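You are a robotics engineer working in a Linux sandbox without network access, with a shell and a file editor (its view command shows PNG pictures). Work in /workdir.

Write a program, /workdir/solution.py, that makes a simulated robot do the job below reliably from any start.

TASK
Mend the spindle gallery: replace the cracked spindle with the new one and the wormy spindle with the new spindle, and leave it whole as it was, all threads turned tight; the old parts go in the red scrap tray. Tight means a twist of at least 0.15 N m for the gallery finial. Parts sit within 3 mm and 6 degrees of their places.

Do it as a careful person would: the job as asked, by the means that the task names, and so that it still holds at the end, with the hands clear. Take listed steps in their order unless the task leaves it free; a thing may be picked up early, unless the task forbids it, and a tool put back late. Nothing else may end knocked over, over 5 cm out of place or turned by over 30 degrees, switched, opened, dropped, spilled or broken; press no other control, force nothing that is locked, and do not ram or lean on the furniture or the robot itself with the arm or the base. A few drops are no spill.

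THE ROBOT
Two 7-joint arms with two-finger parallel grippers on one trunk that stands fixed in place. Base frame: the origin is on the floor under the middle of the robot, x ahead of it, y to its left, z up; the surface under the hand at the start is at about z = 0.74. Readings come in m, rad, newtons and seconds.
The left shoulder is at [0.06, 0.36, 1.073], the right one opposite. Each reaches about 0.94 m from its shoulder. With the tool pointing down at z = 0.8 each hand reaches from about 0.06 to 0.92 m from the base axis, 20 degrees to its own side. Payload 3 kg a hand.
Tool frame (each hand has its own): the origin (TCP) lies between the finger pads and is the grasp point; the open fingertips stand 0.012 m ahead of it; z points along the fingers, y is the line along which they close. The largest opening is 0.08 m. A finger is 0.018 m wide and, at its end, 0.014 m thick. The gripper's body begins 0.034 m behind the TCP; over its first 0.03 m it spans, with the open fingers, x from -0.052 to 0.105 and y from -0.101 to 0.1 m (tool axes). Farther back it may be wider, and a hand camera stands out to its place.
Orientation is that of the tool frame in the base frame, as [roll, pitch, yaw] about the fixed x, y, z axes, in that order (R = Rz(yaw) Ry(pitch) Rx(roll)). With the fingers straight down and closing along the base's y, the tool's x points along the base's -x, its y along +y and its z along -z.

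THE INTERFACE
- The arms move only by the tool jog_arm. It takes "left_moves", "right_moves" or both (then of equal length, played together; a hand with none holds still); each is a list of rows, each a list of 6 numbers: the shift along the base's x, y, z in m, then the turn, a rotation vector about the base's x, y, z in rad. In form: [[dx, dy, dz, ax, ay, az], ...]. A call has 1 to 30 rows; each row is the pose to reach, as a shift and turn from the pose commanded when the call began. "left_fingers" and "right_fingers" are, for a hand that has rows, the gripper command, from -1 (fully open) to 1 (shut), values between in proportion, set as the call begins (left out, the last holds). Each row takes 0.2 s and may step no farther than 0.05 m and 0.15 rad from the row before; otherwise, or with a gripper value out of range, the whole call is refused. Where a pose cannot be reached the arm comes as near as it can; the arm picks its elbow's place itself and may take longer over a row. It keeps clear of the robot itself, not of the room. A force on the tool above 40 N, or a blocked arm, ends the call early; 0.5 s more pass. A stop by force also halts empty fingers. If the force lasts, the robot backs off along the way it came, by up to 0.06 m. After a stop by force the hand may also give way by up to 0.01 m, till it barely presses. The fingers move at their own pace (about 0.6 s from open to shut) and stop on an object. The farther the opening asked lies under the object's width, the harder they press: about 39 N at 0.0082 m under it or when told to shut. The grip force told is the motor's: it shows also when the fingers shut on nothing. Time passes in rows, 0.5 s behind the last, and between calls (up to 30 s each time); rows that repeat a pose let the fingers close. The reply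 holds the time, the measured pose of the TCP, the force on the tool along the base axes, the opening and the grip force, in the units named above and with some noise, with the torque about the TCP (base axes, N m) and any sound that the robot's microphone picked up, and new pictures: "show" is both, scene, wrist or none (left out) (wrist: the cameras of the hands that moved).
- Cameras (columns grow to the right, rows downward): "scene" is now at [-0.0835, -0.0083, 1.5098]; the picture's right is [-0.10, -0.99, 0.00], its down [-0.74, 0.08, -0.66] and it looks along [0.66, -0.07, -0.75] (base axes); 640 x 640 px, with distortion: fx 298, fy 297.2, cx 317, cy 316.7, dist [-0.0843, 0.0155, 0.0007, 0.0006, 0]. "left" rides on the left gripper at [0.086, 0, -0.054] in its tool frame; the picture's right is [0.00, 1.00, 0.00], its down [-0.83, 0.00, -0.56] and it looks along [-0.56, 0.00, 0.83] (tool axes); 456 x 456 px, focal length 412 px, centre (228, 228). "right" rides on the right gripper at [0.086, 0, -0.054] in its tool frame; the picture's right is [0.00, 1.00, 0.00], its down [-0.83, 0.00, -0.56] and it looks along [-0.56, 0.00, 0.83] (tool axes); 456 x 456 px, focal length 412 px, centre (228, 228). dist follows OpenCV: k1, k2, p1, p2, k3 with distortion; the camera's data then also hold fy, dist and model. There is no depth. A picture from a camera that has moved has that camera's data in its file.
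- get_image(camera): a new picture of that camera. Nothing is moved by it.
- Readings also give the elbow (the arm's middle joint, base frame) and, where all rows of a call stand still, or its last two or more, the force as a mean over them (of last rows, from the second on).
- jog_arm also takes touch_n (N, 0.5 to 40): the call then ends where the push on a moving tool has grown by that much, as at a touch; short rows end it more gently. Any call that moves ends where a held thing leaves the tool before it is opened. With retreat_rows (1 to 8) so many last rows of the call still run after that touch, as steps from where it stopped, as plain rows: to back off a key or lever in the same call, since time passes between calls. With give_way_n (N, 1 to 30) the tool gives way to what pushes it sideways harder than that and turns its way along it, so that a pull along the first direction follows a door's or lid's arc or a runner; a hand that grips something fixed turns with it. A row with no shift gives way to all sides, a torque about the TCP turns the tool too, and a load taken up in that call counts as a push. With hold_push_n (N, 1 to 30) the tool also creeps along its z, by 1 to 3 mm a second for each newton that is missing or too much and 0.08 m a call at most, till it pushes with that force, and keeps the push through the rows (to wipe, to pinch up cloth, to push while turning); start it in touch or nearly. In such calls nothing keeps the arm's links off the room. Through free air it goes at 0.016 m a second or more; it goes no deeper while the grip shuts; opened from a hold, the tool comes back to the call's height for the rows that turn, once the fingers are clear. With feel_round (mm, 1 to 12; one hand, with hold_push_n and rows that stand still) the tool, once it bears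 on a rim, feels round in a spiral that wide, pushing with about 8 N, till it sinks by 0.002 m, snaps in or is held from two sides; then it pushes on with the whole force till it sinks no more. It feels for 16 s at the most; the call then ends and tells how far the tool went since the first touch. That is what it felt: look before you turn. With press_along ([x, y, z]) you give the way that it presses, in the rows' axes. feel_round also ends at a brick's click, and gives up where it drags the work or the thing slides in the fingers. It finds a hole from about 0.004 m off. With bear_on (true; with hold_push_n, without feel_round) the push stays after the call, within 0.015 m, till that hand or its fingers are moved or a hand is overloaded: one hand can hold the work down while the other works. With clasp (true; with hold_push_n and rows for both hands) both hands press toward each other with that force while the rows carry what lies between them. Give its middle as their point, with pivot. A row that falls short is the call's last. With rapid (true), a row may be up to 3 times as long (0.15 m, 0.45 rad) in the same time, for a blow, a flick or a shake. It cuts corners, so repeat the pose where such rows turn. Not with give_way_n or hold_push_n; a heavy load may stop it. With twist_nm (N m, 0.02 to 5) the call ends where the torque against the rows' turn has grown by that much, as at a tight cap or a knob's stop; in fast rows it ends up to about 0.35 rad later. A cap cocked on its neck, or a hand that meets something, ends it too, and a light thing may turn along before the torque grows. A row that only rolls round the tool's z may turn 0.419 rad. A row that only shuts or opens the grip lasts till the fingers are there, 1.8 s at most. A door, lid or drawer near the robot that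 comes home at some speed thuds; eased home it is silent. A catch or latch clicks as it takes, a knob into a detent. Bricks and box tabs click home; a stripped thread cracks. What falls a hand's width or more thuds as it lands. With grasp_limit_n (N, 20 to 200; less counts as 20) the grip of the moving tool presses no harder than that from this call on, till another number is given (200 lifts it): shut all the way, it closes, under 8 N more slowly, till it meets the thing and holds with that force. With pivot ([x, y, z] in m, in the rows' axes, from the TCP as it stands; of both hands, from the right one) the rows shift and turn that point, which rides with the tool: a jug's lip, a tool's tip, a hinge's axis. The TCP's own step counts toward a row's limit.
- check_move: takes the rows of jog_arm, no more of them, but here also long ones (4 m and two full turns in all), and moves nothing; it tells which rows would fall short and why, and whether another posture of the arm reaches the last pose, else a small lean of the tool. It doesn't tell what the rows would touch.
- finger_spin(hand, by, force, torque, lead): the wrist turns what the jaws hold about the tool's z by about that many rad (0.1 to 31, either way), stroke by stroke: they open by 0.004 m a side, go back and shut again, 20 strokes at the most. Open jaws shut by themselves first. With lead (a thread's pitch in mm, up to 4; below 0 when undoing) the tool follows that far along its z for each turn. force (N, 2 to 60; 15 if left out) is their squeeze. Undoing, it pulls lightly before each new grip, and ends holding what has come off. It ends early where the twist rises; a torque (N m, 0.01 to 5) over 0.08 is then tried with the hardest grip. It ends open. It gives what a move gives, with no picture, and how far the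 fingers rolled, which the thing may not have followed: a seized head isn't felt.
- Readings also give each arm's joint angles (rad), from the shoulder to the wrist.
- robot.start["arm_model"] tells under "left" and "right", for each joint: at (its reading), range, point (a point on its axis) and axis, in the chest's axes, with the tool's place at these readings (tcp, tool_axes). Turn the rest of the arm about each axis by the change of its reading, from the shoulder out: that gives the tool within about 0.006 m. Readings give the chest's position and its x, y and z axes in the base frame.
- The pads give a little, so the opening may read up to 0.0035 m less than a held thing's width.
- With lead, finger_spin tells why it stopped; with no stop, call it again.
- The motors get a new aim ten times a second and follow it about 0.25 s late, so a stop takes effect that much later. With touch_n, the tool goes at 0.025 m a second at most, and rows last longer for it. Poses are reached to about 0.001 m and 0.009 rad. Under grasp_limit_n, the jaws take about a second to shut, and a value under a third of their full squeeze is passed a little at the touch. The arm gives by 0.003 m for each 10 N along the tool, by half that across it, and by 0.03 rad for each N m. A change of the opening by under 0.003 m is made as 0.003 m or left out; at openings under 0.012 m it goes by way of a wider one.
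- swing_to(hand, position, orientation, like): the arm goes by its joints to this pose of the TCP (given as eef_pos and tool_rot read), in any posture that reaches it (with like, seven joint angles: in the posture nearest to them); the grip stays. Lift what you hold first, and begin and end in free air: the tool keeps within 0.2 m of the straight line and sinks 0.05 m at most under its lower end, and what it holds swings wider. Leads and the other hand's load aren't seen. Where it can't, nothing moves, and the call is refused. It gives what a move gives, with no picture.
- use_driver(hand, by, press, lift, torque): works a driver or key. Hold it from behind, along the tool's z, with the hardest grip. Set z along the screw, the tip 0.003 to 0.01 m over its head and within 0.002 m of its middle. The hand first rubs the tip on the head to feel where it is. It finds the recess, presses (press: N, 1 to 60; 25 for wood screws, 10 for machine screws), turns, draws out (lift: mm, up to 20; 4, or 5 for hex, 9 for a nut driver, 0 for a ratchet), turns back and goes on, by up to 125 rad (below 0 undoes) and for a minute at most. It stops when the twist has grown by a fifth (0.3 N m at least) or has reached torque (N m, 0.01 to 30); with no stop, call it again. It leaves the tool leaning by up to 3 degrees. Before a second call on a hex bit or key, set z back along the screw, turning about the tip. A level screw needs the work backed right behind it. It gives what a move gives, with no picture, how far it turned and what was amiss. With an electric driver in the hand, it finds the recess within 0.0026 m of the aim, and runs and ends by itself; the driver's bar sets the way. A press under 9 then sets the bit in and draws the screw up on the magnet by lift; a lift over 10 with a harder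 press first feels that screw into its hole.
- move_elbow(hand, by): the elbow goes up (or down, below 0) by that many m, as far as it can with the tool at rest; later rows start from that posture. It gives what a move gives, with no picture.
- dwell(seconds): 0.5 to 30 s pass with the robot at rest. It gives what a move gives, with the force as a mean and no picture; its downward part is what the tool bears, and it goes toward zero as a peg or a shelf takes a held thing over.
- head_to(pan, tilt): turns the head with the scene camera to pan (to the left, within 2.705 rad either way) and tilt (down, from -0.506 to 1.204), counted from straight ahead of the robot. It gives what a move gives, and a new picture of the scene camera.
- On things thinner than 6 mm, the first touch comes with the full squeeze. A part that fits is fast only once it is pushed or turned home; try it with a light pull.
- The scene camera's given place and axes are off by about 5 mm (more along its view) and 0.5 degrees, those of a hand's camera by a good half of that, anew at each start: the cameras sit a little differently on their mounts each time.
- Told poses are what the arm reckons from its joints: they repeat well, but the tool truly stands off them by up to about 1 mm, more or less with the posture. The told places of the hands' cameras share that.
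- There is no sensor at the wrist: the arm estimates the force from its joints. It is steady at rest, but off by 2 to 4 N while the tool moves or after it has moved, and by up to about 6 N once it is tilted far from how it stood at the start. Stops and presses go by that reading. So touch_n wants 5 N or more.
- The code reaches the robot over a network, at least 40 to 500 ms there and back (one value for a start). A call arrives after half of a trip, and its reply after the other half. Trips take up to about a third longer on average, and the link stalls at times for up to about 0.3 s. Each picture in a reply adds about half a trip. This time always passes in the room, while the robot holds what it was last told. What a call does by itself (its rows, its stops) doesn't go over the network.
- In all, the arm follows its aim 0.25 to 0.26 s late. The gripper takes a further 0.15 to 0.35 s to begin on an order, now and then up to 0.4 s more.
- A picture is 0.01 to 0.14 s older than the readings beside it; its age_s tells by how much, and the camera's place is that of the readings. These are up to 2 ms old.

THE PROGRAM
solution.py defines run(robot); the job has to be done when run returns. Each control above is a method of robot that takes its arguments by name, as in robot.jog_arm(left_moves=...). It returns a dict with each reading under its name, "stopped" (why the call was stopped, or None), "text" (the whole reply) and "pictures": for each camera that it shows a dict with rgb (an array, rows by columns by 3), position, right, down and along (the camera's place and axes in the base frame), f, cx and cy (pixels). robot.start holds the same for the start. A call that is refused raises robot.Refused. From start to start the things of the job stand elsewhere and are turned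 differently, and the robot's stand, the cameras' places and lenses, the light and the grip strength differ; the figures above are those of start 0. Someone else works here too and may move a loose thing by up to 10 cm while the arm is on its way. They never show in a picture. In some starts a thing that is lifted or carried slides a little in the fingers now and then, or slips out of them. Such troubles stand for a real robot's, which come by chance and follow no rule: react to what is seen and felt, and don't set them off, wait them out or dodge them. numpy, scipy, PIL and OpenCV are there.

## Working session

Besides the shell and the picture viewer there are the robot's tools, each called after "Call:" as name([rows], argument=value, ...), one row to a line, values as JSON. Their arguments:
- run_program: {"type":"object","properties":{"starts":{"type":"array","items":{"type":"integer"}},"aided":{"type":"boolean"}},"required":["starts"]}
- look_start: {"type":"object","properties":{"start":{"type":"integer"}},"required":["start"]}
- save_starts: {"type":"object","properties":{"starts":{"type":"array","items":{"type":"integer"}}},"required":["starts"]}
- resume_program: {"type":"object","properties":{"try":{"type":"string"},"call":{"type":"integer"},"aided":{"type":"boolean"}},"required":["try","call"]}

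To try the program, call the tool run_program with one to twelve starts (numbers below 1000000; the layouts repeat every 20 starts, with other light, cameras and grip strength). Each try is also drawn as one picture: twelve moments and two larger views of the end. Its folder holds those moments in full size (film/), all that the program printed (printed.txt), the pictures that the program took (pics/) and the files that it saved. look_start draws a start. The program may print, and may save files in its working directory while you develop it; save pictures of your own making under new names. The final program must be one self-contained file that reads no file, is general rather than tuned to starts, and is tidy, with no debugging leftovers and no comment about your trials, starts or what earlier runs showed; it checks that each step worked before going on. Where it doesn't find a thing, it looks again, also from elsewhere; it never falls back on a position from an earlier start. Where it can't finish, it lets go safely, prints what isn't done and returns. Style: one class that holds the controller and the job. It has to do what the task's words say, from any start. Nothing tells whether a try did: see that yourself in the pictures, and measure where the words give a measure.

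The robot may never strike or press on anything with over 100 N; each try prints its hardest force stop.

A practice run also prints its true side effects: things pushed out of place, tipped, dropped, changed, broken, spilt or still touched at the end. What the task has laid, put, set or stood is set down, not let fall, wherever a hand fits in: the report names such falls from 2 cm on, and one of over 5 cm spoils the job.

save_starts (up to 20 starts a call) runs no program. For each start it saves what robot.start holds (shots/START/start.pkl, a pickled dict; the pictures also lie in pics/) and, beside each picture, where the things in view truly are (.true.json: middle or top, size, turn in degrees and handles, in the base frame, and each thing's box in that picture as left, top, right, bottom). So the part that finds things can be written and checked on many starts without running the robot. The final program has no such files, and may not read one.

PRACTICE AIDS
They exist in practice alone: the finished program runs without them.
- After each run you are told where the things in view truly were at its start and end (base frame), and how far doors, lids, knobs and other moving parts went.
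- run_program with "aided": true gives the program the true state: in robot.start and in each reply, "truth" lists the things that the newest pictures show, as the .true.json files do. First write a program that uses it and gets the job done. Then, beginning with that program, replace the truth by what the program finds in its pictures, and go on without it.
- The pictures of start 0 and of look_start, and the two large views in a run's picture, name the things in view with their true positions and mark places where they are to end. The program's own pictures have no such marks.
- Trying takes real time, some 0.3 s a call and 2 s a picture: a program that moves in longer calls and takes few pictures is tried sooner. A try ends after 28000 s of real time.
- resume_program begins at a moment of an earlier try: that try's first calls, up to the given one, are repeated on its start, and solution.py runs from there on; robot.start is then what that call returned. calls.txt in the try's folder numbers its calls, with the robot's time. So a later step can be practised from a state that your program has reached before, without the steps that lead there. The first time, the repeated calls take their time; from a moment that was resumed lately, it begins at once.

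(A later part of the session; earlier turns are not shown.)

```bash
cd /workdir && sed -n 421,830p src/b_job.py
```

```text
    def seek_stand(self, hand):
        self.stand, _ = self.seek(hand, 'stand of the new spindles', stand(self.stocked), self.stand, FULL_TURN)

    def look_round(self, hand, spot):
        """Views of a spot on the table from several sides."""
        self.park(hand)
        self.set_jaws(hand, 0.08)
        self.table_views = [covered(self.look_at_table(hand, spot, 0.4, yaw * SIDE[hand], lean), self.obstacles())
                            for yaw, lean in ((-1.5, 0.0), (0.0, -0.45), (0.0, 0.1), (1.3, 0.0))]
        return self.table_views

    def rests(self, what, T):
        """Whether a thing at pose T has the table or a known thing to rest on."""
        body = place(T, skin(what.solids))
        return min(body[:, 2].min() - self.table, gaps(body, self.obstacles()).min()) < 0.02

    def find(self, hand, part):
        """Finds a part that lies loose, whichever way, near where it was last seen.

        A spindle in the tray is scrap and does not count. One on the wooden board is told by its paler hue.
        """
        part.T, looks, taken = None, [(part.what, self.obstacles(part.what.tint), 0.6)], []
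        if part.what is SPINDLE:
            standing = [(SPINDLE.solids, self.base @ at(0, y, SLOT_Z)) for y in self.filled]
            standing += [(SPINDLE.solids, self.stand @ at(0, y, STAND_Z)) for y in self.stocked]
            looks, taken = [*looks, (PALE_SPINDLE, standing, 0.74)], [(TRAY.solids, self.tray), *standing]

        def possible(points):
            return (points[:, 2] > self.table + 4 * MM) & (gaps(points, taken) > 0)

        room = (lattice(0.26, 5 * MM)[:, None] + np.arange(5, 165, 5)[:, None] * MM * UP).reshape(-1, 3)
        for spot in self.spots_round(part.last_seen, 0.2):
            views = self.look_round(hand, spot)
            for what, alike, support in looks:
                T = find_fallen(views, what, strays(views, what.tint, spot + room, alike), possible, support)
                if T is not None and self.rests(what, T):
                    if what is FINIAL and tilt(T) < 0.12:
                        T = pose(self.under(T[:3, 3], max(0.0, T[2, 3] - self.table)))
                    part.T = part.last_seen = T
                    return
        raise RuntimeError(f'the {part.name} is not to be found')

    # ------------------------------------------------------------ loose parts

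    def misfit(self, part, grip):
        """How far a grip is from one with which the part can be put in its place."""
        grip = untwisted(inverse(part.shaft) @ grip)
        lean = grip_lean(grip)
        if not part.leans:
            return max(0.0, 0.55 - abs(lean))
        crossing = grip[2, 3] + grip[0, 3] / np.tan(lean) if abs(lean) > 0.15 else part.holds[0]
        return (max(0.0, part.leans[0] - lean, lean - part.leans[1])
                + 20 * max(0.0, abs(crossing - part.holds[0]) - part.slack))

    def grips(self, hand, part, T):
        """Yields the ways to grip a part at pose T, with their cost. Jaws that close askew turn it straight."""
        shaft = T @ part.shaft
        if part is self.rail and shaft[:3, 2] @ self.base[:3, 1] * SIDE[hand] > 0:
            shaft = nudge(shaft, [0, 0, 0, np.pi, 0, 0])
        axis = shaft[:3, 2]
        yaws, leans = FULL_TURN + np.arctan2(axis[1], axis[0]), np.arange(-5, 6) * 0.15
        most_skew, most_off = 1.1 if part.what is SPINDLE else 0.2, 4 if part is self.finial else 10
        for yaw, lean, hold, back in itertools.product(yaws, leans, part.holds, (0, 3, 6, 9, 12)):
            goal = tool_pose(place(shaft, hold * UP), yaw, lean) @ at(z=-back)
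            x, y, z = axis @ goal[:3, :3]
            skew = np.arcsin(min(abs(y), 1.0))
            if skew < most_skew and back * np.hypot(x, y) < most_off:
                grip = part.shaft @ tool_pose(hold * UP, 0, np.arctan2(-x, -z)) @ at(z=-back)
                blocked = any(apart(goal, B) < 0.015 and abs(goal[:3, 1] @ B[:3, 1]) > 0.9 for B in self.blocked)
                cost = (self.misfit(part, grip) + 4 * skew + 0.4 * abs(lean) + 0.02 * back + 3 * blocked
                        + 0.05 * abs(self.roll(hand, goal)) + (10 * abs(hold) if part is self.rail else 0))
                opening = min(0.08, (part.widths.max() + 0.018 * np.sin(skew)) / np.cos(skew) + 0.011)
                yield NS(cost=cost, goal=goal, grip=grip, opening=opening)

    def plan_grip(self, hand, part, T):
        """The handiest grip on a part at pose T that has room and catches nothing else in the jaws, or None."""
        options = sorted(self.grips(hand, part, T), key=lambda option: option.cost)
        for margin, extra_cost in ((7 * MM, 0.5), (3 * MM, np.inf)):
            for option in options:
                openings = (option.opening, part.widths[0])
                if (option.cost <= options[0].cost + extra_cost
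                        and all(self.has_room(hand, option.goal, opening, margin) for opening in openings)
                        and self.can_visit(hand, option.goal)):
                    return option
        return None

    def shoves(self, part, T):
        """Yields ways to shove a part at pose T into the open.

        Each is the place of the fingertips, their shift, and whether they drag the part by its top, which is
        the last resort for one that lies close against a wall.
        """
        things, shoves, radius = self.obstacles(), [], part.widths[0] / 2
        spots = place(T @ part.shaft, np.outer(np.unique(np.linspace(part.holds.min(), part.holds.max(), 5)), UP))
        ways = [(spot, spot, turn(UP * angle) @ X * 0.01) for spot in spots for angle in FULL_TURN[::2]]
        if part is self.rail:
            first, *_, last = sorted(spots, key=lambda spot: -SIDE[self.holder] * spot[1])
            ways.append((last + 0.012 * unit(last - first), first, 0.02 * unit((first - last) * [1, 1, 0])))
        for spot, freed, step in ways:
            low, high = (gaps(freed + np.outer(range(6), step) + z * UP, things) for z in (0.0, 0.12))
            gain = np.minimum(high, 0.14) + 0.5 * np.minimum(low, 0.042)
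            gain = (gain - gain[0]) * np.cumprod(low >= min(low[0], radius) - 2 * MM)
            if gain.max() > 0.004:
                shoves.append((gain.max() * (1 if spot is freed else 4), spot, step * gain.argmax()))
        shoves.sort(key=lambda shove: -shove[0])
        for _, spot, shift in shoves:
            for lift, back in itertools.product((-6 * MM, 3 * MM, 6 * MM), (8 * MM, 13 * MM, 19 * MM)):
                yield spot - (radius + back) * unit(shift) + lift * UP, shift + (back - 0.01) * unit(shift), False
        for lift, ahead, (_, spot, shift) in itertools.product((5 * MM, 14 * MM), (0, 4 * MM, 8 * MM), shoves):
            yield spot + ahead * unit(shift) + (radius + lift) * UP, shift, True

    def plan_shove(self, hand, part, T):
        """The first of the shoves for which the hand has room, with a tool pose for the place of the fingertips."""
        tips, leans = skin(fingers(0.0), 5 * MM), (0.0, 0.15, 0.3, 0.38, 0.46, 0.54, -0.3, -0.6)
        turns = [tool_pose((0, 0, 0), yaw, lean) @ at(z=-FINGERTIP) for lean in leans for yaw in FULL_TURN]
        turns = [raised(R, -place(R, tips)[:, 2].min()) for R in turns]
        outlines = np.vstack([place(R, skin(HAND + fingers(0.0), 0.05)) for R in turns])
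        for point, shift, on_top in self.shoves(part, T):
            roomy = gaps(point + outlines, self.obstacles()).reshape(len(turns), -1).min(1) > 0
            for start in (pose(point) @ R for R in itertools.compress(turns, roomy)):
                if gaps(place(start, tips), [(part.what.solids, T)]).min() > MM and self.has_room(hand, start, 0.0):
                    share = max(itertools.takewhile(lambda k: self.has_room(hand, pose(k * shift) @ start, 0.0),
                                                    np.linspace(0.125, 1, 8)), default=0)
                    if share > 0.3 and self.can_visit(hand, start):
                        return start, share * shift, on_top
        raise RuntimeError(f'there is no getting at the {part.name} where it lies')

    def shove_clear(self, hand, part, T):
        start, shift, on_top = self.plan_shove(hand, part, T)
        self.set_jaws(hand, 0.0)
        self.travel(hand, raised(start, 0.04))
        self.come_down(hand, start, 0.012 * on_top)
        if on_top:
            self.jog(hand, pose(shift) @ self.tool(hand), 0.004, hold_push_n=6)
        else:
            self.jog(hand, pose(shift + MM * UP) @ self.tool(hand), 0.004, touch_n=8)
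        self.move(hand, raised(self.tool(hand), 0.05))

    def pick_up(self, hand, part):
        """Grips and lifts a part that lies loose, shoving it into the open first if need be."""
        for _ in range(4):
            if part.T is None:
                self.find(hand, part)
            T, part.T = part.T, None
            self.unfold(hand)
            plan = self.plan_grip(hand, part, T)
            if plan:
                break
            self.shove_clear(hand, part, T)
        else:
            raise RuntimeError(f'the {part.name} does not come into the open')
        self.set_jaws(hand, plan.opening)
        view = covered(self.look_from(hand, raised(plan.goal, 0.05)), self.obstacles())
        found = fit([view], part.what, T, np.repeat([2 * MM, 0.02], 3), 10)
        if found.support < 0.35 or found.contrast < 0.15:
            raise RuntimeError(f'the {part.name} is no longer where it was seen')
        goal = pose((place(found.T @ inverse(T), plan.goal[:3, 3]) - plan.goal[:3, 3]) * [1, 1, 0]) @ plan.goal
        touched = self.come_down(hand, goal)
        short = self.tool(hand)[2, 3] - goal[2, 3]
        if short > 5 * MM:
            self.blocked.append(goal)
            raise RuntimeError(f'the {hand} hand does not get down to the {part.name}')
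        self.settle(hand, raised(goal, short + MM if touched else 0))
        self.grasp(hand, part, plan.grip @ inverse(goal) @ self.tool(hand))
        self.move(hand, raised(self.tool(hand), 0.03), 0.005, touch_n=20)

    def hold(self, hand, part):
        """Sees to it that the hand holds the part so that it can be put in its place, changing the grip if need be."""
        for _ in range(4):
            if not self.load[hand]:
                self.pick_up(hand, part)
            if self.misfit(part, part.grip) < 0.05 and abs(part.width - part.widths[0]) < 3 * MM:
                return
            if not (part is self.finial and self.stand_finial_up(hand)):
                self.lay_aside(hand)
        raise RuntimeError(f'the {part.name} cannot be brought into a proper grip')

    def is_bare(self, points):
        """Whether the last views of the table show nothing but its even top under these points."""
        points, seen = self.under(points), False
        for view in self.table_views:
            pixels = project(view, points[in_sight(view, points)])
            if len(pixels) > 0.8 * len(points):
                shade, seen = sample(view.rgb, pixels).sum(1), True
                if sample(view.tints['plain'], pixels).mean() < 0.9 or shade.std() > 0.2 * shade.mean():
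                    return False
        return seen

    def work_spot(self):
        """The spot on the table in front of the gallery, round which parts are set down."""
        return place(self.base, np.array([-120, 0, TABLE_Z]) * MM)

    def way_to_lay(self, part, yaw):
        """How the held finial or spindle is set on the work spot in a way that it can rest, and then gripped better."""
        lean, spot = grip_lean(part.grip), self.work_spot()
        tip = np.pi / 2 if part.what is SPINDLE else FINIAL_LYING if abs(lean) > 1.0 else 0.0
        T = tool_pose(spot, yaw, np.clip(lean - np.sign(lean) * tip, -0.75, 0.42))
        body = place(T @ inverse(part.grip), skin(part.what.solids))
        T = raised(T, self.table + MM - np.vstack([body, place(T, skin(fingers(part.width + 0.013)))])[:, 2].min())
        rest = pose(self.under((T @ inverse(part.grip))[:3, 3], 0.01 if tip else 0.0),
                    turn(UP * (yaw + np.pi * (tip * lean < 0))) @ turn(Y * tip))
        again = rest @ tool_pose(part.holds[0] * UP, 0, max(tip - 0.6, 0.0)) @ at(z=-9)
        low = np.vstack([place(T, HAND_SKIN), place(again, HAND_SKIN)])
        return NS(poses=(T, again), body=body, ground=(body[::12, None] + lattice(0.012, 0.012)).reshape(-1, 3),
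                  low=low[low[:, 2] < self.table + 0.042][::4])

    def free_place(self, hand):
        """A tool pose that sets the load on bare table, if possible with room to grip it properly afterwards."""
        spot, things, shifts = self.work_spot(), self.obstacles(), lattice(0.26, 0.02)
        ahead, sideways = (shifts @ self.base[:3, :2]).T
        shifts = shifts[(np.abs(ahead) < 0.11) & (sideways * SIDE[hand] > -0.11)]
        shifts = shifts[gaps(spot + shifts, things) > 0.025]
        cost = 0.1 * np.linalg.norm(shifts, axis=1) - np.minimum(gaps(spot + shifts, things), 0.045)
        ways = [self.way_to_lay(self.load[hand], yaw)
                for yaw in sorted(FULL_TURN, key=lambda yaw: abs(self.roll(hand, tool_pose(spot, yaw))))]
        for margin, count in ((0.01, 2), (0.003, 2), (0.003, 1)):
            for shift, way in itertools.product(shifts[np.argsort(cost)], ways):
                poses, low = [pose(shift) @ T for T in way.poses[:count]], way.low + shift
                if (gaps(way.body + shift, things).min() > margin + 0.005
                        and all(self.has_room(hand, T, 0.04, margin) for T in poses)
                        and self.is_bare(np.vstack([way.ground + shift, low[gaps(low, things) > 0.035]]))
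                        and self.can_visit(hand, poses[0])):
                    return poses[0]
        raise RuntimeError(f'there is no free place for the {self.load[hand].name}')

    def beside_gallery(self, height):
        """Where the rail waits."""
        return self.base @ at(0, 550 * SIDE[self.holder], height)

    def set_down(self, hand, goal):
        """Lowers the load until it meets its support, which it does at about the goal, and lets go."""
        if not self.come_down(hand, raised(goal, 0.015), 0.035):
            raise RuntimeError(f'the {self.load[hand].name} did not meet its support')
        self.release(hand)

    def lay_aside(self, hand):
        """Sets the load down on the table. A rail that is held on edge is then tipped over on to its face."""
        part = self.load[hand]
        goal = self.beside_gallery(TABLE_Z + 7) @ part.grip if part is self.rail else self.free_place(hand)
        self.travel(hand, raised(goal, 0.04))
        self.set_down(hand, goal)
        if part is self.rail and part.width < part.widths[0]:
            self.set_jaws(hand, 0.08)
            self.move(hand, pose(self.under(self.tool(hand)[:3, 3], 0.036), goal[:3, :3]))
            self.jog(hand, self.tool(hand) @ at(y=55), 0.005, touch_n=10)
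        self.move(hand, raised(self.tool(hand), 0.05), 0.015)

    def stand_finial_up(self, hand):
        """Stands a finial that is held from the side on the rail, where the hand can lean. Tells whether it did."""
        grip, lean = self.finial.grip, grip_lean(self.finial.grip)
        if not (self.rail.home and 0.7 < abs(lean) < 2.05):
            return False
        most = max(1.25, abs(lean) - 0.5)
        for y, yaw in itertools.product((77, -77), (0.0, 0.15, -0.15)):
            spot = self.base @ at(0, y * SIDE[hand], FINIAL_Z + 7)
            yaw += heading(spot) + np.pi * (lean < 0)
            goal = tool_pose(spot[:3, 3], yaw, np.clip(lean, -most, most))
            goal[:3, 3] += spot[:3, 3] - (goal @ inverse(grip))[:3, 3]
            over = tool_pose(goal[:3, 3] + 0.05 * UP, yaw)
            if self.has_room(hand, raised(goal, 0.008), 0.04) and self.can_visit(hand, over, goal):
                self.travel(hand, over)
                self.move(hand, raised(goal, 0.04), 0.025)
                self.set_down(hand, goal)
                self.move(hand, raised(self.tool(hand), 0.06), 0.015)
                self.move(hand, raised(over, 0.02))
                return True
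        return False

    # ------------------------------------------------------------ getting to know the place

    def survey(self):
        """Finds the gallery, the stand and the tray with the head camera, and shares out the work."""
        for hand in SIDE:
            self.park(hand)
        for pan, tilt_down in ((0.0, 0.8), (0.4, 0.9), (-0.4, 0.9), (0.0, 0.6)):
            self.call('head_to', pan=pan, tilt=tilt_down)
            view = self.look('scene')
            ahead = pose([0.65, pan, TABLE_HEIGHT]) @ at(z=-TABLE_Z)
            found = locate(view, gallery(), ahead, 0.45, np.linspace(-1.4, 1.4, 17))
            if found.support > 0.5 and found.contrast > 0.35:
                break
        else:
            raise RuntimeError('the gallery is not to be found')
        self.base = found.T
        around = pose(place(self.base, UP * TABLE_Z * MM))
        self.stand = locate(view, stand(), around, 0.4, HALF_TURN, avoid=[(BOARD, self.base)]).T
        self.tray = locate(view, TRAY, around, 0.45, HALF_TURN, avoid=[(BOARD, self.base)]).T
        hands = sorted(SIDE, key=lambda hand: SIDE[hand] * (self.stand[1, 3] - self.base[1, 3]))
        if not self.in_reach(hands[0], self.base @ at(z=FINIAL_Z + 60) @ self.FINIAL_GRIP):
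            hands.reverse()
        self.holder, self.fitter = hands
        self.rail.shaft = pose(R=np.array([-UP, X * SIDE[self.holder], -Y * SIDE[self.holder]]).T)

    def feel_height(self, hand):
        """How high the gallery stands, from a touch on its rail with the fingertips."""
        self.set_jaws(hand, 0.012)
        spot = self.base @ tool_pose(np.array([0, 77 * SIDE[hand], FINIAL_Z + FINGERTIP]) * MM)
        self.travel(hand, raised(spot, 0.012))
        if not self.jog(hand, raised(spot, -0.009), 0.001, touch_n=6):
            raise RuntimeError(f'the {hand} hand does not feel the rail')
        height = self.tool(hand)[2, 3] - (FINIAL_Z + FINGERTIP) * MM
        self.move(hand, raised(self.tool(hand), 0.04))
        self.set_jaws(hand, 0.08)
        return height

    def calibrate(self, hand, poses):
        """Finds how the hand's camera sits on its mount, from views of the gallery at these tool poses."""
        for yaw in (0.0, 0.3, -0.3):
            overview = self.look_at_gallery(hand, (0, 0, 80), 0.42, yaw, 0.2)
            found = locate(overview, self.gallery(), self.base, 0.06, (-0.08, 0, 0.08))
            if found.support > 0.35 and found.contrast > 0.25:
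                break
        else:
            raise RuntimeError(f'the {hand} hand does not see the gallery')
        self.base = found.T
        views = [overview] + [self.look_from(hand, self.base @ T) for T in poses]
        rough = fit([tinted(view, 'teal') for view in views], self.gallery(), self.base,
                    [8 * MM, 8 * MM, 3 * MM, 0.002, 0.002, 0.02], 30, mount=self.mount[hand])
        self.base = upright(rough.T)
        self.base[2, 3] = self.feel_height(hand)
        found = max((fit(views, self.gallery(), self.base, [3 * MM, 3 * MM, 0.05 * MM, 0.002, 0.002, 0.01], reach,
                         mount=rough.mount) for reach in (8, 14)), key=lambda f: f.support)
        if found.support < 0.6:
            raise RuntimeError(f'the views of the {hand} hand do not agree')
        self.mount[hand], self.base = found.mount, upright(found.T)
        self.table = self.base[2, 3] + TABLE_Z * MM
        for view in views:
            view.eye = nudge(view.told, found.mount)
        return views

    def rate_spindles(self, hand, yaw=0.0):
        """For each slot, the blemishes of its spindle and whether that stands in its place."""
        rating = {}
        for y in (-77, 77):
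            view = self.look_at_gallery(hand, (0, y, 68), 0.25, yaw, 0.5)
            base = self.measure_base([view])
            view = covered(view, self.obstacles('teal'))
            for slot in (slot for slot in SLOTS if slot * y > 0):
                seat = base @ at(0, slot, SLOT_Z)
                found = fit([view], SPINDLE, seat, [MM, MM, 2 * MM, 0.03, 0.03, 0])
                rating[slot] = blemishes(view, seat)
                rating[slot].seated = found.support > 0.4 and apart(found.T, seat) < 4 * MM
        return rating

    def examine(self):
        """Readies the hand that changes the spindles, and finds the slots of the cracked and the wormy one."""
        hand = self.fitter
        self.calibrate(hand, [viewpoint(np.array(point) * MM, distance, yaw * SIDE[hand], lean)
                              for point, distance, yaw, lean in (((0, 0, 110), 0.22, 1.0, -0.2),
                                                                 ((0, 0, 110), 0.22, -1.0, 0.0),
                                                                 ((0, 50, 90), 0.2, 0.0, 0.6),
                                                                 ((0, -50, 90), 0.2, 0.0, 0.6))])
        worst = {slot: NS(share=0.0, length=0.0) for slot in SLOTS}
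        for yaw in (0.0, 0.5, -0.5):
            for slot, seen in self.rate_spindles(hand, yaw).items():
                worst[slot] = max(worst[slot], seen, key=lambda b: b.share)
            order = sorted(SLOTS, key=lambda slot: -worst[slot].share)
            if worst[order[1]].share > 0.015 + 2 * worst[order[2]].share:
                break
        else:
            raise RuntimeError('the damaged spindles cannot be told from the sound ones')
        self.seek_stand(hand)
        self.park(hand)
        return sorted(order[:2], key=lambda slot: -worst[slot].length)

    def round_poses(self, hand, T):
        """Tool poses over T, a quarter turn apart, across the range of the wrist."""
        middle = self.bearing(hand, T) - SIDE[hand] * np.pi / 4
        return [tool_pose(T[:3, 3], middle + SIDE[hand] * k * np.pi / 2) for k in (1.5, 0.5, -0.5, -1.5)]

    def prepare(self):
        """Readies the hand that takes the gallery apart, and looks over the table for a place for the finial."""
        hand = self.holder
        over = self.round_poses(hand, self.base @ at(z=FINIAL_Z + 75))
        self.calibrate(hand, [viewpoint(UP * 0.09, 0.24, lean=0.5)] + [inverse(self.base) @ T for T in over])
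        self.seek_tray(hand)
        self.look_round(hand, self.work_spot())

    # ------------------------------------------------------------ the finial

    def track_finial(self):
        """Looks for a finial that has got away; it may be on its stud after all."""
        finial = self.finial
        if not finial.home and not self.load[self.holder] and finial.T is None:
            self.find(self.holder, finial)
            off = finial.T[:3, 3] - self.stud[:3, 3]
            if np.hypot(*off[:2]) < 8 * MM and off[2] > -0.01 and tilt(finial.T) < 0.25:
                finial.home, finial.T = True, None

    def look_over_middle(self):
        """Views of the middle of the gallery from all round."""
        hand = self.holder
        self.set_jaws(hand, 0.05)
        return [self.look_from(hand, T) for T in self.round_poses(hand, self.base @ at(z=FINIAL_Z + 55))]

    def hover_over_finial(self):
        """Measures where the finial stands on its stud, and stays above it."""
        hand = self.holder
        self.park(hand)
        views = self.look_over_middle()
        seat = upright(self.measure_base(views) @ at(z=FINIAL_Z))
        found = max((fit(views, FINIAL, raised(seat, z * MM), [2 * MM, 2 * MM, MM, 0, 0, 0]) for z in (0, 3, 6)),
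                    key=merit)
        self.stud = raised(found.T, seat[2, 3] - found.T[2, 3])
        if found.support < 0.35 or found.contrast < 0.3:
            self.finial.home, self.finial.last_seen, self.stud = False, seat, seat
            raise RuntimeError('the finial is not to be seen on its stud')
        self.set_jaws(hand, 0.04)
        self.travel(hand, self.round_poses(hand, raised(self.stud, 0.05))[2])
```

```bash
cd /workdir && sed -n 831,1230p src/b_job.py
```

```text
    def centre_on_finial(self):
        """Brings the open jaws round the finial on its stud, and returns how high it stands over the rail."""
        hand, view = self.holder, self.look(self.holder)
        found = max((fit([view], FINIAL, raised(self.stud, z * MM), [0.5 * MM, 0.5 * MM, 2 * MM, 0.01, 0.01, 0])
                     for z in (0, 2, 4, 6)), key=merit)
        if found.support < 0.35 or found.contrast < 0.3:
            self.set_jaws(hand, 0.04)
            raise RuntimeError('the finial is not where it was measured')
        height = found.T[2, 3] - self.stud[2, 3]
        centre = self.stud[:3, 3] + UP * np.clip(height + 12.5 * MM, 14 * MM, 19 * MM)
        goal = tool_pose(centre, tool_yaw(self.tool(hand)))
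        if apart(goal, self.tool(hand)) > 0.01:
            self.move(hand, goal, 0.01, touch_n=10)
        self.settle(hand, goal)
        return height

    def unscrew_finial(self):
        self.hover_over_finial()
        before = -np.inf
        for _ in range(10):
            height = self.centre_on_finial()
            if height > 4.5 * MM and height - before < 1.2 * MM and self.draw_finial_off():
                return
            before = height
            stopped = self.call('finger_spin', hand=self.holder, by=-31, force=30, torque=0.6, lead=-1.0)
            if 'come off' in (stopped or '') and self.draw_finial_off():
                return
        raise RuntimeError('the finial does not come off')

    def lift_finial(self):
        """Lifts the held finial a little and tells whether the gallery stayed behind; if not, sets it down again."""
        hand, start = self.holder, self.tool(self.holder)
        caught = self.jog(hand, raised(start, 0.007), 0.002, touch_n=20)
        view, seat = self.past_load(hand, self.look(hand)), self.base @ at(z=RAIL_Z)
        rail = max((fit([view], RAIL, raised(seat, z), [1.5 * MM, 1.5 * MM, MM, 0.002, 0.002, 0.006], 10)
                    for z in (0, 0.005)), key=lambda f: f.support)
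        if not caught and rail.support > 0.4 and rail.T[2, 3] - seat[2, 3] < 3 * MM:
            self.move(hand, raised(start, 0.02), 0.005, touch_n=10)
            return True
        self.jog(hand, raised(start, -0.01), 0.0015, touch_n=6)
        return False

    def draw_finial_off(self):
        self.grasp(self.holder, self.finial, self.FINIAL_GRIP)
        if self.lift_finial():
            return True
        self.release(self.holder)
        self.finial.home = True
        return False

    def remove_finial(self):
        self.track_finial()
        if self.finial.home:
            self.unscrew_finial()
        self.hold(self.holder, self.finial)
        self.lay_aside(self.holder)
        self.finial.T = pose(self.under(self.finial.last_seen[:3, 3]))

    def measure_stud(self):
        """Measures from all round where the finial has to sit, and sees that the rail lies in its place."""
        views = self.look_over_middle()
        base = self.measure_base(views)
        rail = fit(views, RAIL, base @ at(z=RAIL_Z), [MM, MM, 3 * MM, 0.02, 0.02, 0.005], 10)
        if rail.support < 0.4 or apart(rail.T, base @ at(z=RAIL_Z)) > 2.5 * MM:
            self.rail.home = False
            raise RuntimeError('the rail does not lie in its place')
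        found = fit(views, thing('gold', [STUD], screens=rail_shapes(RAIL_Z)[0]), base, [MM, MM, 0.2 * MM, 0, 0, 0], 4)
        self.stud = upright(found.T @ at(z=FINIAL_Z))

    def start_finial(self):
        """Sets the finial on top of its stud. The touch tells how far it has slid down, the picture the rest."""
        hand, finial = self.holder, self.finial
        top = raised(self.stud, STUD_LENGTH * MM)
        for _ in range(4):
            self.hold(hand, finial)
            self.travel(hand, raised(top, 0.025) @ finial.grip)
            self.settle(hand, raised(top, 0.008) @ finial.grip)
            for _ in range(2):
                touched = self.jog(hand, raised(self.tool(hand), -0.014), 0.0015, touch_n=5)
                if not touched or self.held(hand)[2, 3] < top[2, 3] + 0.3 * MM:
                    break
            view, tool = self.look(hand), self.tool(hand)
            resting = raised(self.held(hand), top[2, 3] - self.held(hand)[2, 3])
            rough = fit([tinted(view, 'gold')], FINIAL, resting, [4 * MM, 0.3 * MM, 0.1 * MM, 0, 0.05, 0], 24, tool)
            found = fit([view], FINIAL, rough.T, [2 * MM, 0.3 * MM, 0.1 * MM, 0, 0.03, 0], 4, tool)
            seen = touched and found.contrast > 0.3
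            if seen:
                finial.grip = inverse(found.T) @ tool
            if (seen and apart(found.T, top) < 4 * MM and tilt(found.T) < 0.08) or not self.lift_finial():
                self.load[hand], finial.home = None, True
                return
        raise RuntimeError('the finial does not come to sit on its stud')

    def turn_finial_hard(self, hand):
        """A short stroke with a firm grip, whose slipping limits the twist. Tells whether the finial resisted it."""
        middle = self.bearing(hand, self.tool(hand)) - SIDE[hand] * np.pi / 4
        centre, yaw = self.tool(hand)[:3, 3], middle + np.clip(self.roll(hand, self.tool(hand)), -1.0, 1.5)
        for lead in (0.4, 0.2):
            self.move(hand, tool_pose(centre, yaw + lead))
        self.set_jaws(hand, 0.0, grasp_limit_n=32)
        resisted = self.jog(hand, tool_pose(centre, yaw - 0.2), twist_nm=self.TIGHT_TWIST, turn_step=0.03)
        self.jog(hand, tool_pose(centre, tool_yaw(self.tool(hand)) - 0.45))
        self.set_jaws(hand, 0.04)
        return bool(resisted)

    def refit_finial(self):
        hand, was_down = self.holder, False
        self.track_finial()
        if self.finial.home:
            self.hover_over_finial()
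            self.centre_on_finial()
        else:
            self.seek_tray(hand)
            self.start_finial()
        for _ in range(9):
            stopped = self.call('finger_spin', hand=hand, by=31, force=15, torque=0.3, lead=1.0)
            down = self.centre_on_finial() < 2.2 * MM
            if down and (stopped or was_down) and self.turn_finial_hard(hand):
                self.move(hand, raised(self.tool(hand), 0.05))
                return
            was_down = down
        raise RuntimeError('the finial does not turn tight')

    # ------------------------------------------------------------ the rail

    def remove_rail(self):
        """Takes the rail off and holds it low beside the gallery, with the elbow up and out of the other arm's way.

        If the rail slips out there, it may lie till it is needed.
        """
        hand, rail = self.holder, self.rail
        if rail.home:
            grip = rail.shaft @ tool_pose(lean=np.pi / 2) @ at(z=-3)
            self.park(hand)
            self.set_jaws(hand, 0.05)
            view = self.look_from(hand, self.base @ at(z=RAIL_Z + 45) @ grip)
            found = fit([view], RAIL, self.base @ at(z=RAIL_Z), [1.5 * MM, 1.5 * MM, 0.5 * MM, 0, 0, 0.005])
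            if found.support < 0.45:
                raise RuntimeError('the rail is not to be seen on the gallery')
            self.move(hand, found.T @ grip, 0.01, touch_n=10)
            self.settle(hand, found.T @ grip)
            self.grasp(hand, rail, grip)
            self.move(hand, raised(self.tool(hand), 0.03), 0.005, touch_n=15)
        elif not self.load[hand] and apart(rail.last_seen, self.beside_gallery(RAIL_Z)) < 0.13:
            return
        self.hold(hand, rail)
        self.travel(hand, self.beside_gallery(RAIL_Z) @ rail.grip, strict=False)
        self.jog(hand, self.beside_gallery(TABLE_Z + 45) @ rail.grip, 0.01, touch_n=8)
        for _ in range(2):
            self.call('move_elbow', hand=hand, by=0.1)

    def lower_rail(self):
        hand, rail = self.holder, self.rail
        self.hold(hand, rail)
        for x, y in self.NUDGES:
            views = []
            for back in (45, 0):
                self.travel(hand, self.base @ at(-back, 0, RAIL_Z + 48) @ rail.grip, strict=False)
                views.append(self.look_past_load(hand))
            seat = self.measure_base(views) @ at(x, y, RAIL_Z)
            self.settle(hand, raised(seat, 0.024) @ rail.grip)
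            self.jog(hand, raised(self.tool(hand), -0.028), 0.003, touch_n=8)
            if self.held(hand)[2, 3] - seat[2, 3] < 4 * MM:
                self.release(hand)
                rail.home = True
                self.move(hand, raised(self.tool(hand), 0.05))
                return
            self.move(hand, raised(seat, 0.04) @ rail.grip, 0.01)
        raise RuntimeError('the rail does not go down over its pins')

    def refit_rail(self):
        if not self.rail.home:
            self.lower_rail()
        self.measure_stud()

    # ------------------------------------------------------------ the spindles

    def stance(self, stops, grips):
        """One of the grips on an upright spindle, turned round it if need be, that serves at all the stops.

        The first that serves is taken, but a later one if the step keeps failing.
        """
        serving, tips = [], skin(fingers(0.02), 3 * MM)
        for yaw, grip in itertools.product((0.0, 0.12, -0.12, 0.3, -0.3, 0.6, -0.6), grips):
            grip = pose(R=turn(UP * yaw)) @ grip
            if (all(gaps(place(T @ grip, HAND_SKIN), self.obstacles()).min() > 2 * MM
                    and gaps(place(T @ grip, tips), self.obstacles('teal')).min() > 0 for T in stops)
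                    and self.can_visit(self.fitter, *(T @ grip for T in stops))):
                serving.append(grip)
                if len(serving) >= self.setbacks:
                    break
        if not serving:
            raise RuntimeError('the hand has no room at the spindle, or does not reach it')
        return serving[-1]

    def draw_spindle(self, part, T, stop, leans):
        """Grips the spindle that stands at pose T by its upper collar, ready to take it to the stop."""
        hand = self.fitter
        self.park(hand)
        grip = self.stance([T, stop], [tool_pose(part.holds[0] * UP, 0, lean) for lean in leans])
        self.set_jaws(hand, 0.034)
        view = self.look_from(hand, raised(T @ grip @ at(z=-35), 0.015))
        found = locate(view, SPINDLE, T, 0.006, spread=(2 * MM, 2 * MM, 0.5 * MM, 0.01, 0.01, 0))
        if found.support < 0.4:
            raise RuntimeError(f'the {part.name} is not to be seen in its place')
        goal = pose(place(found.T, grip[:3, 3]), T[:3, :3] @ grip[:3, :3])
        self.move(hand, goal, 0.01, touch_n=10)
        self.settle(hand, goal)
        self.grasp(hand, part, grip)

    def porch(self, slot):
        """Where a spindle is carried in front of its slot, clear of the gallery."""
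        return self.base @ at(-100, 0.7 * slot, SLOT_Z + 26)

    def tray_pose(self, hand):
        """The tool pose that lays the held spindle in the tray, as level as may be and with its foot on the floor."""
        grip, axis = self.load[hand].grip, np.linspace(-11, 102, 8)[:, None] * UP * MM
        others = [(SPINDLE.solids, T) for T in self.scrap]
        for tip in min(abs(grip_lean(grip)) + 0.55, np.pi / 2) - np.arange(4) * 0.15:
            level, options = at(x=-43) @ pose(R=turn(Y * tip) @ turn(-UP * np.arctan2(grip[1, 2], grip[0, 2]))), []
            level = raised(level, max(9.5 * MM, -place(level @ grip, skin(fingers(0.032)))[:, 2].min()))
            for yaw, x, y in itertools.product(FULL_TURN, (-26, -13, 0, 13, 26), (-40, -20, 0, 20, 40)):
                rest = at(x, y, TRAY_FLOOR) @ pose(R=turn(UP * yaw)) @ level
                margin = (TRAY.solids[0].high - 3 * MM - np.abs(place(rest, axis)))[:, :2].min()
                T = self.tray @ rest @ grip
                if margin > 0.015 and self.in_reach(hand, T) and self.in_reach(hand, raised(T, 0.17)):
                    room = gaps(self.under(place(self.tray @ rest, axis), 0.014), others).min()
                    rolled = abs(self.roll(hand, T) - self.roll(hand, self.tool(hand)))
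                    clear, way_up = self.clearance(raised(T, 0.004), 0.032), self.arm_gap(hand, raised(T, 0.14))
                    if clear > 3 * MM:
                        options.append((min(margin, 0.025) + 2 * min(room, 0.016) + 5 * min(clear, 0.008)
                                        + 0.6 * min(way_up, ARM_ROOM) - 0.004 * rolled, T))
            for _, T in sorted(options, key=lambda option: -option[0])[:40]:
                if self.can_visit(hand, T):
                    return T
        raise RuntimeError('the tray is out of reach')

    def lay_in_tray(self):
        hand = self.fitter
        self.measure_load(hand, self.look(hand))
        goal = self.tray_pose(hand)
        self.travel(hand, raised(goal, 0.05))
        self.come_down(hand, goal)
        view = covered(self.past_load(hand, self.look(hand)), [([box((32, 32), (-20, 108))], T) for T in self.scrap])
        floor = place(self.held(hand), np.outer([-11, 20, 50, 80], UP * MM))[:, None] + lattice(0.012, 0.004)
        floor = self.under(floor.reshape(-1, 3), TRAY_FLOOR * MM)
        pixels = project(view, floor[in_sight(view, floor)])
        if apart(self.tool(hand), goal) > 0.022 or sample(view.tints['plain'], pixels).sum() > 0.1 * len(pixels):
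            raise RuntimeError('the tray is no longer where it was seen')
        self.release(hand)
        self.move(hand, raised(self.tool(hand), 0.05), 0.015)

    def scrap_spindle(self, part, slot):
        hand = self.fitter
        self.seek_tray(hand)
        if part.home:
            self.seek_stand(hand)
            self.draw_spindle(part, self.base @ at(0, slot, SLOT_Z), self.porch(slot), (0.7, 0.55, 0.3))
            self.filled.remove(slot)
            self.move(hand, raised(self.tool(hand), 0.02), 0.005, touch_n=30)
            self.travel(hand, self.porch(slot) @ part.grip)
        for _ in range(3):
            if self.load[hand]:
                self.lay_in_tray()
                self.seek_tray(hand)
            if len(self.scrap) > self.scrapped:
                self.scrapped += 1
                return
            self.pick_up(hand, part)
        raise RuntimeError(f'the {part.name} does not stay in the tray')

    def insert_spindle(self, slot):
        hand, over = self.fitter, self.base @ at(0, slot, SLOT_Z + 26)
        part = self.load[hand]
        part.grip = self.stance([self.porch(slot), over, self.base @ at(0, slot, SLOT_Z)], [untwisted(part.grip)])
        for T in (self.porch(slot), over):
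            self.travel(hand, T @ part.grip)
        for x, y in self.NUDGES:
            for height in (18, 14):
                hole = place(self.measure_base([self.look_past_load(hand)]), np.array([x, slot + y, SLOT_Z]) * MM)
                seat = pose(hole, turn(UP * (tool_yaw(self.tool(hand)) - tool_yaw(part.grip))))
                self.settle(hand, raised(seat, height * MM) @ part.grip, place(inverse(part.grip), -11 * MM * UP))
            self.jog(hand, raised(self.tool(hand), -0.017), 0.002, touch_n=5)
            if self.held(hand)[2, 3] - hole[2] < 4 * MM:
                self.release(hand)
                self.filled.append(slot)
                self.move(hand, raised(self.tool(hand) @ at(z=-35), 0.015), 0.015)
                return
            self.move(hand, raised(self.tool(hand), 0.008))
        raise RuntimeError(f'the {part.name} does not go into its hole')

    def fit_spindle(self, part, slot):
        hand = self.fitter
        if part.home:
            self.park(hand)
            self.seek_stand(hand)
            hole = min(self.stocked, key=lambda y: apart(self.stand @ at(0, y), self.porch(slot)))
            T = pose(place(self.stand, np.array([0, hole, STAND_Z]) * MM), self.base[:3, :3])
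            self.draw_spindle(part, T, self.base @ at(0, slot, SLOT_Z), (0.4, 0.55, 0.25))
            self.stocked.remove(hole)
            self.move(hand, raised(self.tool(hand), 0.02), 0.005, touch_n=30)
        if slot not in self.filled:
            self.hold(hand, part)
            self.insert_spindle(slot)

    def check_spindles(self):
        """Sees that a spindle stands in each slot, and puts back any that does not."""
        hand = self.fitter
        self.set_jaws(hand, 0.08)
        for slot, seen in self.rate_spindles(hand).items():
            if not seen.seated and not self.rate_spindles(hand, 0.4)[slot].seated:
                part = make_spindle('spindle')
                part.home, part.last_seen = False, self.base @ at(0, slot, SLOT_Z)
                self.filled = [other for other in self.filled if other != slot]
                self.persist(hand, self.fit_spindle, part, slot)
        self.park(hand)

    # ------------------------------------------------------------ the job

    def persist(self, hand, step, *arguments):
        """Does a step; after a setback, gets the hand clear and takes the step up again."""
        for attempt in range(8):
            self.setbacks = attempt
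            try:
                if attempt and hand:
                    wound_up = self.wound_up()
                    self.jog(hand, raised(self.tool(hand), 0.03), 0.01, touch_n=20)
                    if wound_up:
                        self.park(hand)
                return step(*arguments)
            except (RuntimeError, ValueError, self.robot.Refused) as setback:
                print(f'Setback: {setback}.')
        raise RuntimeError('too many setbacks in one step')

    def replace_spindle(self, old, slot):
        try:
            self.persist(self.fitter, self.scrap_spindle, old, slot)
            self.undone.remove(f'the {old.name} is not in the tray')
        except RuntimeError:
            if old.home or self.load[self.fitter]:
                raise
        self.persist(self.fitter, self.fit_spindle, make_spindle('new spindle'), slot)
        self.undone.remove(f'the {old.name} is not replaced')

    def inspect(self):
        """A last look at the mended gallery."""
        self.set_jaws(self.holder, 0.08)
        for slot, seen in self.rate_spindles(self.holder).items():
            if not seen.seated or seen.share > 0.02:
                self.undone.append(f'the spindle {slot} mm from the middle does not look sound')
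        self.park(self.holder)

    def mend(self):
        self.persist(None, self.survey)
        slots = self.persist(self.fitter, self.examine)
        self.persist(self.holder, self.prepare)
        self.undone.append('the finial is not tight')
        self.persist(self.holder, self.remove_finial)
        self.undone.append('the top rail is not back on')
        self.persist(self.holder, self.remove_rail)
        for old, slot in zip(self.old, slots):
            self.replace_spindle(old, slot)
        self.persist(self.fitter, self.check_spindles)
        self.persist(self.holder, self.refit_rail)
        self.undone.remove('the top rail is not back on')
        self.persist(self.holder, self.refit_finial)
        self.undone.remove('the finial is not tight')
        self.persist(self.holder, self.inspect)

    def let_go(self):
        """Sets down what the hands hold, if need be right where they are, and gets them clear."""
        for hand in SIDE:
            with suppress(RuntimeError, self.robot.Refused):
                if self.load[hand]:
                    self.lay_aside(hand)
            with suppress(RuntimeError, self.robot.Refused):
                if self.load[hand]:
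                    self.come_down(hand, raised(self.tool(hand), self.table + 0.015 - self.tool(hand)[2, 3]))
                    self.release(hand)
            with suppress(RuntimeError, self.robot.Refused):
                self.set_jaws(hand, 0.05)
                self.park(hand)

    def run(self):
        try:
            self.mend()
        except Exception as trouble:
            print(f'Giving up: {trouble}.')
            self.let_go()
        print('Not done: ' + '; '.join(self.undone) + '.' if self.undone else 'The gallery is mended.')


def run(robot):
    GalleryMender(robot).run()
```

```bash
cd /workdir && cat dev/t50.py && cat dev/hooks.py
```

```text
"""measure_load again on the recorded pictures, from the grip that was believed before"""
exec(open('dev/t8.py').read())
import pickle
START = pickle.load(open('shots/0/start.pkl', 'rb'))
for r in sorted(glob.glob(sys.argv[1]))[int(sys.argv[2])::2]:
    lines=open(r+'/log.txt').read().split('\n'); idx={int(m[1]):i for i,l in enumerate(lines) if (m:=re.search(r'#(\d+) pic',l))}
    out=[]
    for p in pics(r):
        if 'measure_load' not in p.next: continue
        i=idx[p.call]; res=next((l for l in lines[i:i+25] if '< load' in l),None)
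        before=[l for l in lines[:i] if re.search(r'> grasp %s'%p.hand,l)][-1]
        j=V.GalleryMender(V.NS(start=START)); v=view_of(p); j.tool=lambda h:v.tool; j.check_loads=lambda h:None
        rail='rail' in before; part=j.rail if rail else V.make_spindle('s')
        if rail: j.rail.shaft=V.pose(R=np.array([-V.UP,-V.X,V.Y]).T); grip=j.rail.shaft@V.tool_pose(lean=np.pi/2)@V.at(z=-3)
        if res:
            m=re.search(r'< load <\[(.*?)\].*tcp in part \[(.*?)\] lean (\S+)',res); old=np.array(m[1].split(),float); t=np.array(m[2].split(),float); lean=float(m[3])
            if rail: grip[1,3]=t[1]
            else: grip=V.tool_pose([0,0,t[2]+0.002],0,lean+0.05)
        if rail and '110' in r: grip=j.rail.shaft@V.tool_pose([0,0,0.025],0,1.865); grip[1,3]=0.026; old=np.array([.576,-.005,.916])
        part.grip=grip; j.load[p.hand]=part; t0=time.time()
        ok=j.measure_load(p.hand,v); new=j.held(p.hand)[:3,3]
        out.append('%s%s%.1f'%('R' if rail else 's','' if ok else '!',np.linalg.norm(new-old)*1e3))
    print(r[5:],' '.join(out),'%.1fs'%(time.time()-t0),flush=True)


# ================================================================ DEV HOOKS (not in the final program)
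import functools, pickle, sys, traceback
np.set_printoptions(precision=4, suppress=True, linewidth=250)
LOG = open('log.txt', 'w')
STATE = NS(job=None, calls=0, truth=None, depth=0, drop=None, pics=[])
def log(*a): print(' ' * STATE.depth, *a, file=LOG, flush=True)
def _short(v):
    if isinstance(v, np.ndarray) and v.shape == (4, 4): return '<%s h%.1f t%.1f>' % (v[:3, 3].round(4), np.degrees(heading(v)), np.degrees(tilt(v)))
    if isinstance(v, NS) and hasattr(v, 'support'): return '%s s%.2f c%.2f' % (_short(v.T), v.support, v.contrast)
    if isinstance(v, NS): return getattr(v, 'name', getattr(v, 'tint', 'ns'))
    if isinstance(v, (list, tuple)) and len(v) and isinstance(v[0], (NS, np.ndarray)): return '[%d]' % len(v)
    if isinstance(v, float): return '%.4f' % v
    return str(v)[:150]
def _truth(keys=('finial', 'rail', 'spindle', 'base', 'red scrap')):
    return '; '.join('%s %s y%d t%d' % (o['name'].replace('gallery ', '').replace('spindle', 'sp'), o['centre'], o['yaw'], o['tilt']) for o in STATE.truth or []
                     if 'centre' in o and any(k in o['name'] for k in keys) and 'leaflet' not in o['name'])
def _drop(robot, kw):
    """practice only: lets the held part go once it has been carried STATE.drop[name] metres"""
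    hand = 'left' if 'left_moves' in kw else 'right'
    part = STATE.job.load[hand]
    if not part or hand + '_fingers' in kw: return None
    left = STATE.drop(part)
    if left is None: return None
    rows = np.array(kw[hand + '_moves']); way = np.cumsum(np.linalg.norm(np.diff(np.vstack([np.zeros(6), rows])[:, :3], axis=0), axis=1))
    if way[-1] < left[0]: left[0] -= way[-1]; return None
    k = int(np.searchsorted(way, left[0])); left[0] = np.inf
    job = STATE.job; start = job.tool(hand)
    poses = [pose(start[:3, 3] + r[:3], turn(r[3:]) @ start[:3, :3]) for r in rows]
    k = max(0, k - 1)
    if k: job.now = robot.jog_arm(**job.rows(hand, poses[:k])); STATE.calls += 1
    log('DROP', part.name, _short(job.held(hand)))
    job.now = robot.jog_arm(**job.rows(hand, poses[k:k + 4]), **{hand + '_fingers': float(1 - (part.width + 0.012) / 0.04)}); STATE.calls += 2
    r = robot.jog_arm(**{hand + '_moves': [[0.0] * 6] * 4}); r = robot.jog_arm(**{hand + '_moves': [[0.0] * 6], hand + '_fingers': 1.0}); STATE.calls += 1; r['stopped'] = 'the held thing left the tool'
    return r
class _Robot:
    def __init__(self, robot): self._r = robot; self.start = robot.start; self.Refused = robot.Refused
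    def __getattr__(self, name):
        def f(**kw):
            r = _drop(self._r, kw) if name == 'jog_arm' and STATE.drop else None
            if r is None: r = getattr(self._r, name)(**kw); STATE.calls += 1
            if name == 'get_image': STATE.pics.append(r['pictures'][kw['camera']])
            if name == 'get_image':
                STATE.truth = r.get('truth'); log('  #%d pic %s | %s' % (STATE.calls, kw['camera'], _truth()))
            elif name == 'check_move':
                if 'every row is in reach' not in r['text']: log('  #%d check' % STATE.calls, r['text'][:200])
            elif 'time' in r:
                h = kw.get('hand') or ('left' if 'left_moves' in kw else 'right')
                extra = {k: v for k, v in kw.items() if not k.endswith('_moves') and k != 'hand'}
                more = [l for l in r['text'].split('\n') if not l.startswith(('left_', 'right_', 'chest', 'head', 'time')) and 'joints allow' not in l]
                log('  #%d %.1fs %s %s n%d %s ->' % (STATE.calls, r['time'], name[:4], h[0], len(kw.get(h + '_moves', [])), extra or ''), r[h + '_eef_pos'], r[h + '_tool_rot'], 'F', r[h + '_ft_force'], 'Tz', r[h + '_torque'][2], 'o', r[h + '_opening'], r[h + '_gripper_force'], 'q', np.round(r[h + '_joint angles'], 1).tolist(), *(['!!'] + more if more else []))
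            return r
        return f
def _wrap(fn, name, skip=0):
    @functools.wraps(fn)
    def f(*a, **k):
        if skip: log('> %s' % name, *[_short(v) for v in a[skip:]])
        STATE.depth += 1
        try: r = fn(*a, **k)
        except RuntimeError as e:
            if not getattr(e, 'seen', 0): log('XX', name, e); e.seen = 1
            raise
        finally: STATE.depth -= 1
        if name == 'measure_load':
            p = a[0].load[a[1]]; log('< load', _short(a[0].held(a[1])), 'tcp in part', p.grip[:3, 3], 'lean %.3f' % np.arctan2(p.grip[0, 2], -p.grip[2, 2]))
        elif name == 'calibrate': log('< mount', a[0].mount[a[1]], _short(a[0].base))
        elif name == 'rate_spindles': log('<', {k: '%.3f/%.0f/%s' % (b.share, b.length * 1e3, b.seated) for k, b in r.items()})
        elif name == 'seek_tray': log('< scrap', [_short(T @ at(z=44)) for T in a[0].scrap])
        elif name == 'seek': log('< seek', _short(r[0]))
        elif name == 'find': log('< find', _short(a[2].T))
        elif name == 'plan_grip' and r: log('< plan', _short(r.goal), 'cost %.2f lean %.2f open %.3f' % (r.cost, grip_lean(inverse(a[2].shaft) @ r.grip), r.opening), r.grip[:3, 3])
        elif r is not None: log('< %s' % name, _short(r))
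        return r
    return f
_QUIET = {'grips', 'persist', 'can_visit', 'path', 'rows', 'route', 'call', 'tool', 'opening', 'held', 'bearing', 'roll', 'in_reach', 'jog', 'move', 'settle', 'travel', 'set_jaws', 'check_loads', 'fell_short', 'wound_up', 'arm_gap', 'look_at_table', 'rests', 'has_room', 'is_bare', 'misfit', 'spots_round', 'shoves', 'way_to_lay', 'work_spot', 'in_tray', 'beside_gallery', 'mend', 'look_past_load', 'look', 'look_from', 'look_at_gallery', 'gallery', 'obstacles', 'clearance', 'past_load', 'round_poses', 'best_pose', 'run', 'middle_yaw', 'model', 'hang', 'porch', 'under'}
for _n, _f in list(vars(GalleryMender).items()):
    if callable(_f) and not _n.startswith('_') and _n not in _QUIET: setattr(GalleryMender, _n, _wrap(_f, _n, 1))
_mend = GalleryMender.mend
def mend(self):
    try: _mend(self)
    except Exception:
        log(traceback.format_exc()); raise
GalleryMender.mend = mend
locate = _wrap(locate, 'locate')
_fit = fit
def fit(views, what, T, *a, **k):
    r = _fit(views, what, T, *a, **k)
    if sys._getframe(1).f_code.co_name != 'locate': log('   fit', what.tint, _short(r))
    return r
def run(robot):
    STATE.job = GalleryMender(_Robot(robot))
    try: STATE.job.run()
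    except Exception as e:
        log(traceback.format_exc()); print('CRASH', repr(e)[:200])
```

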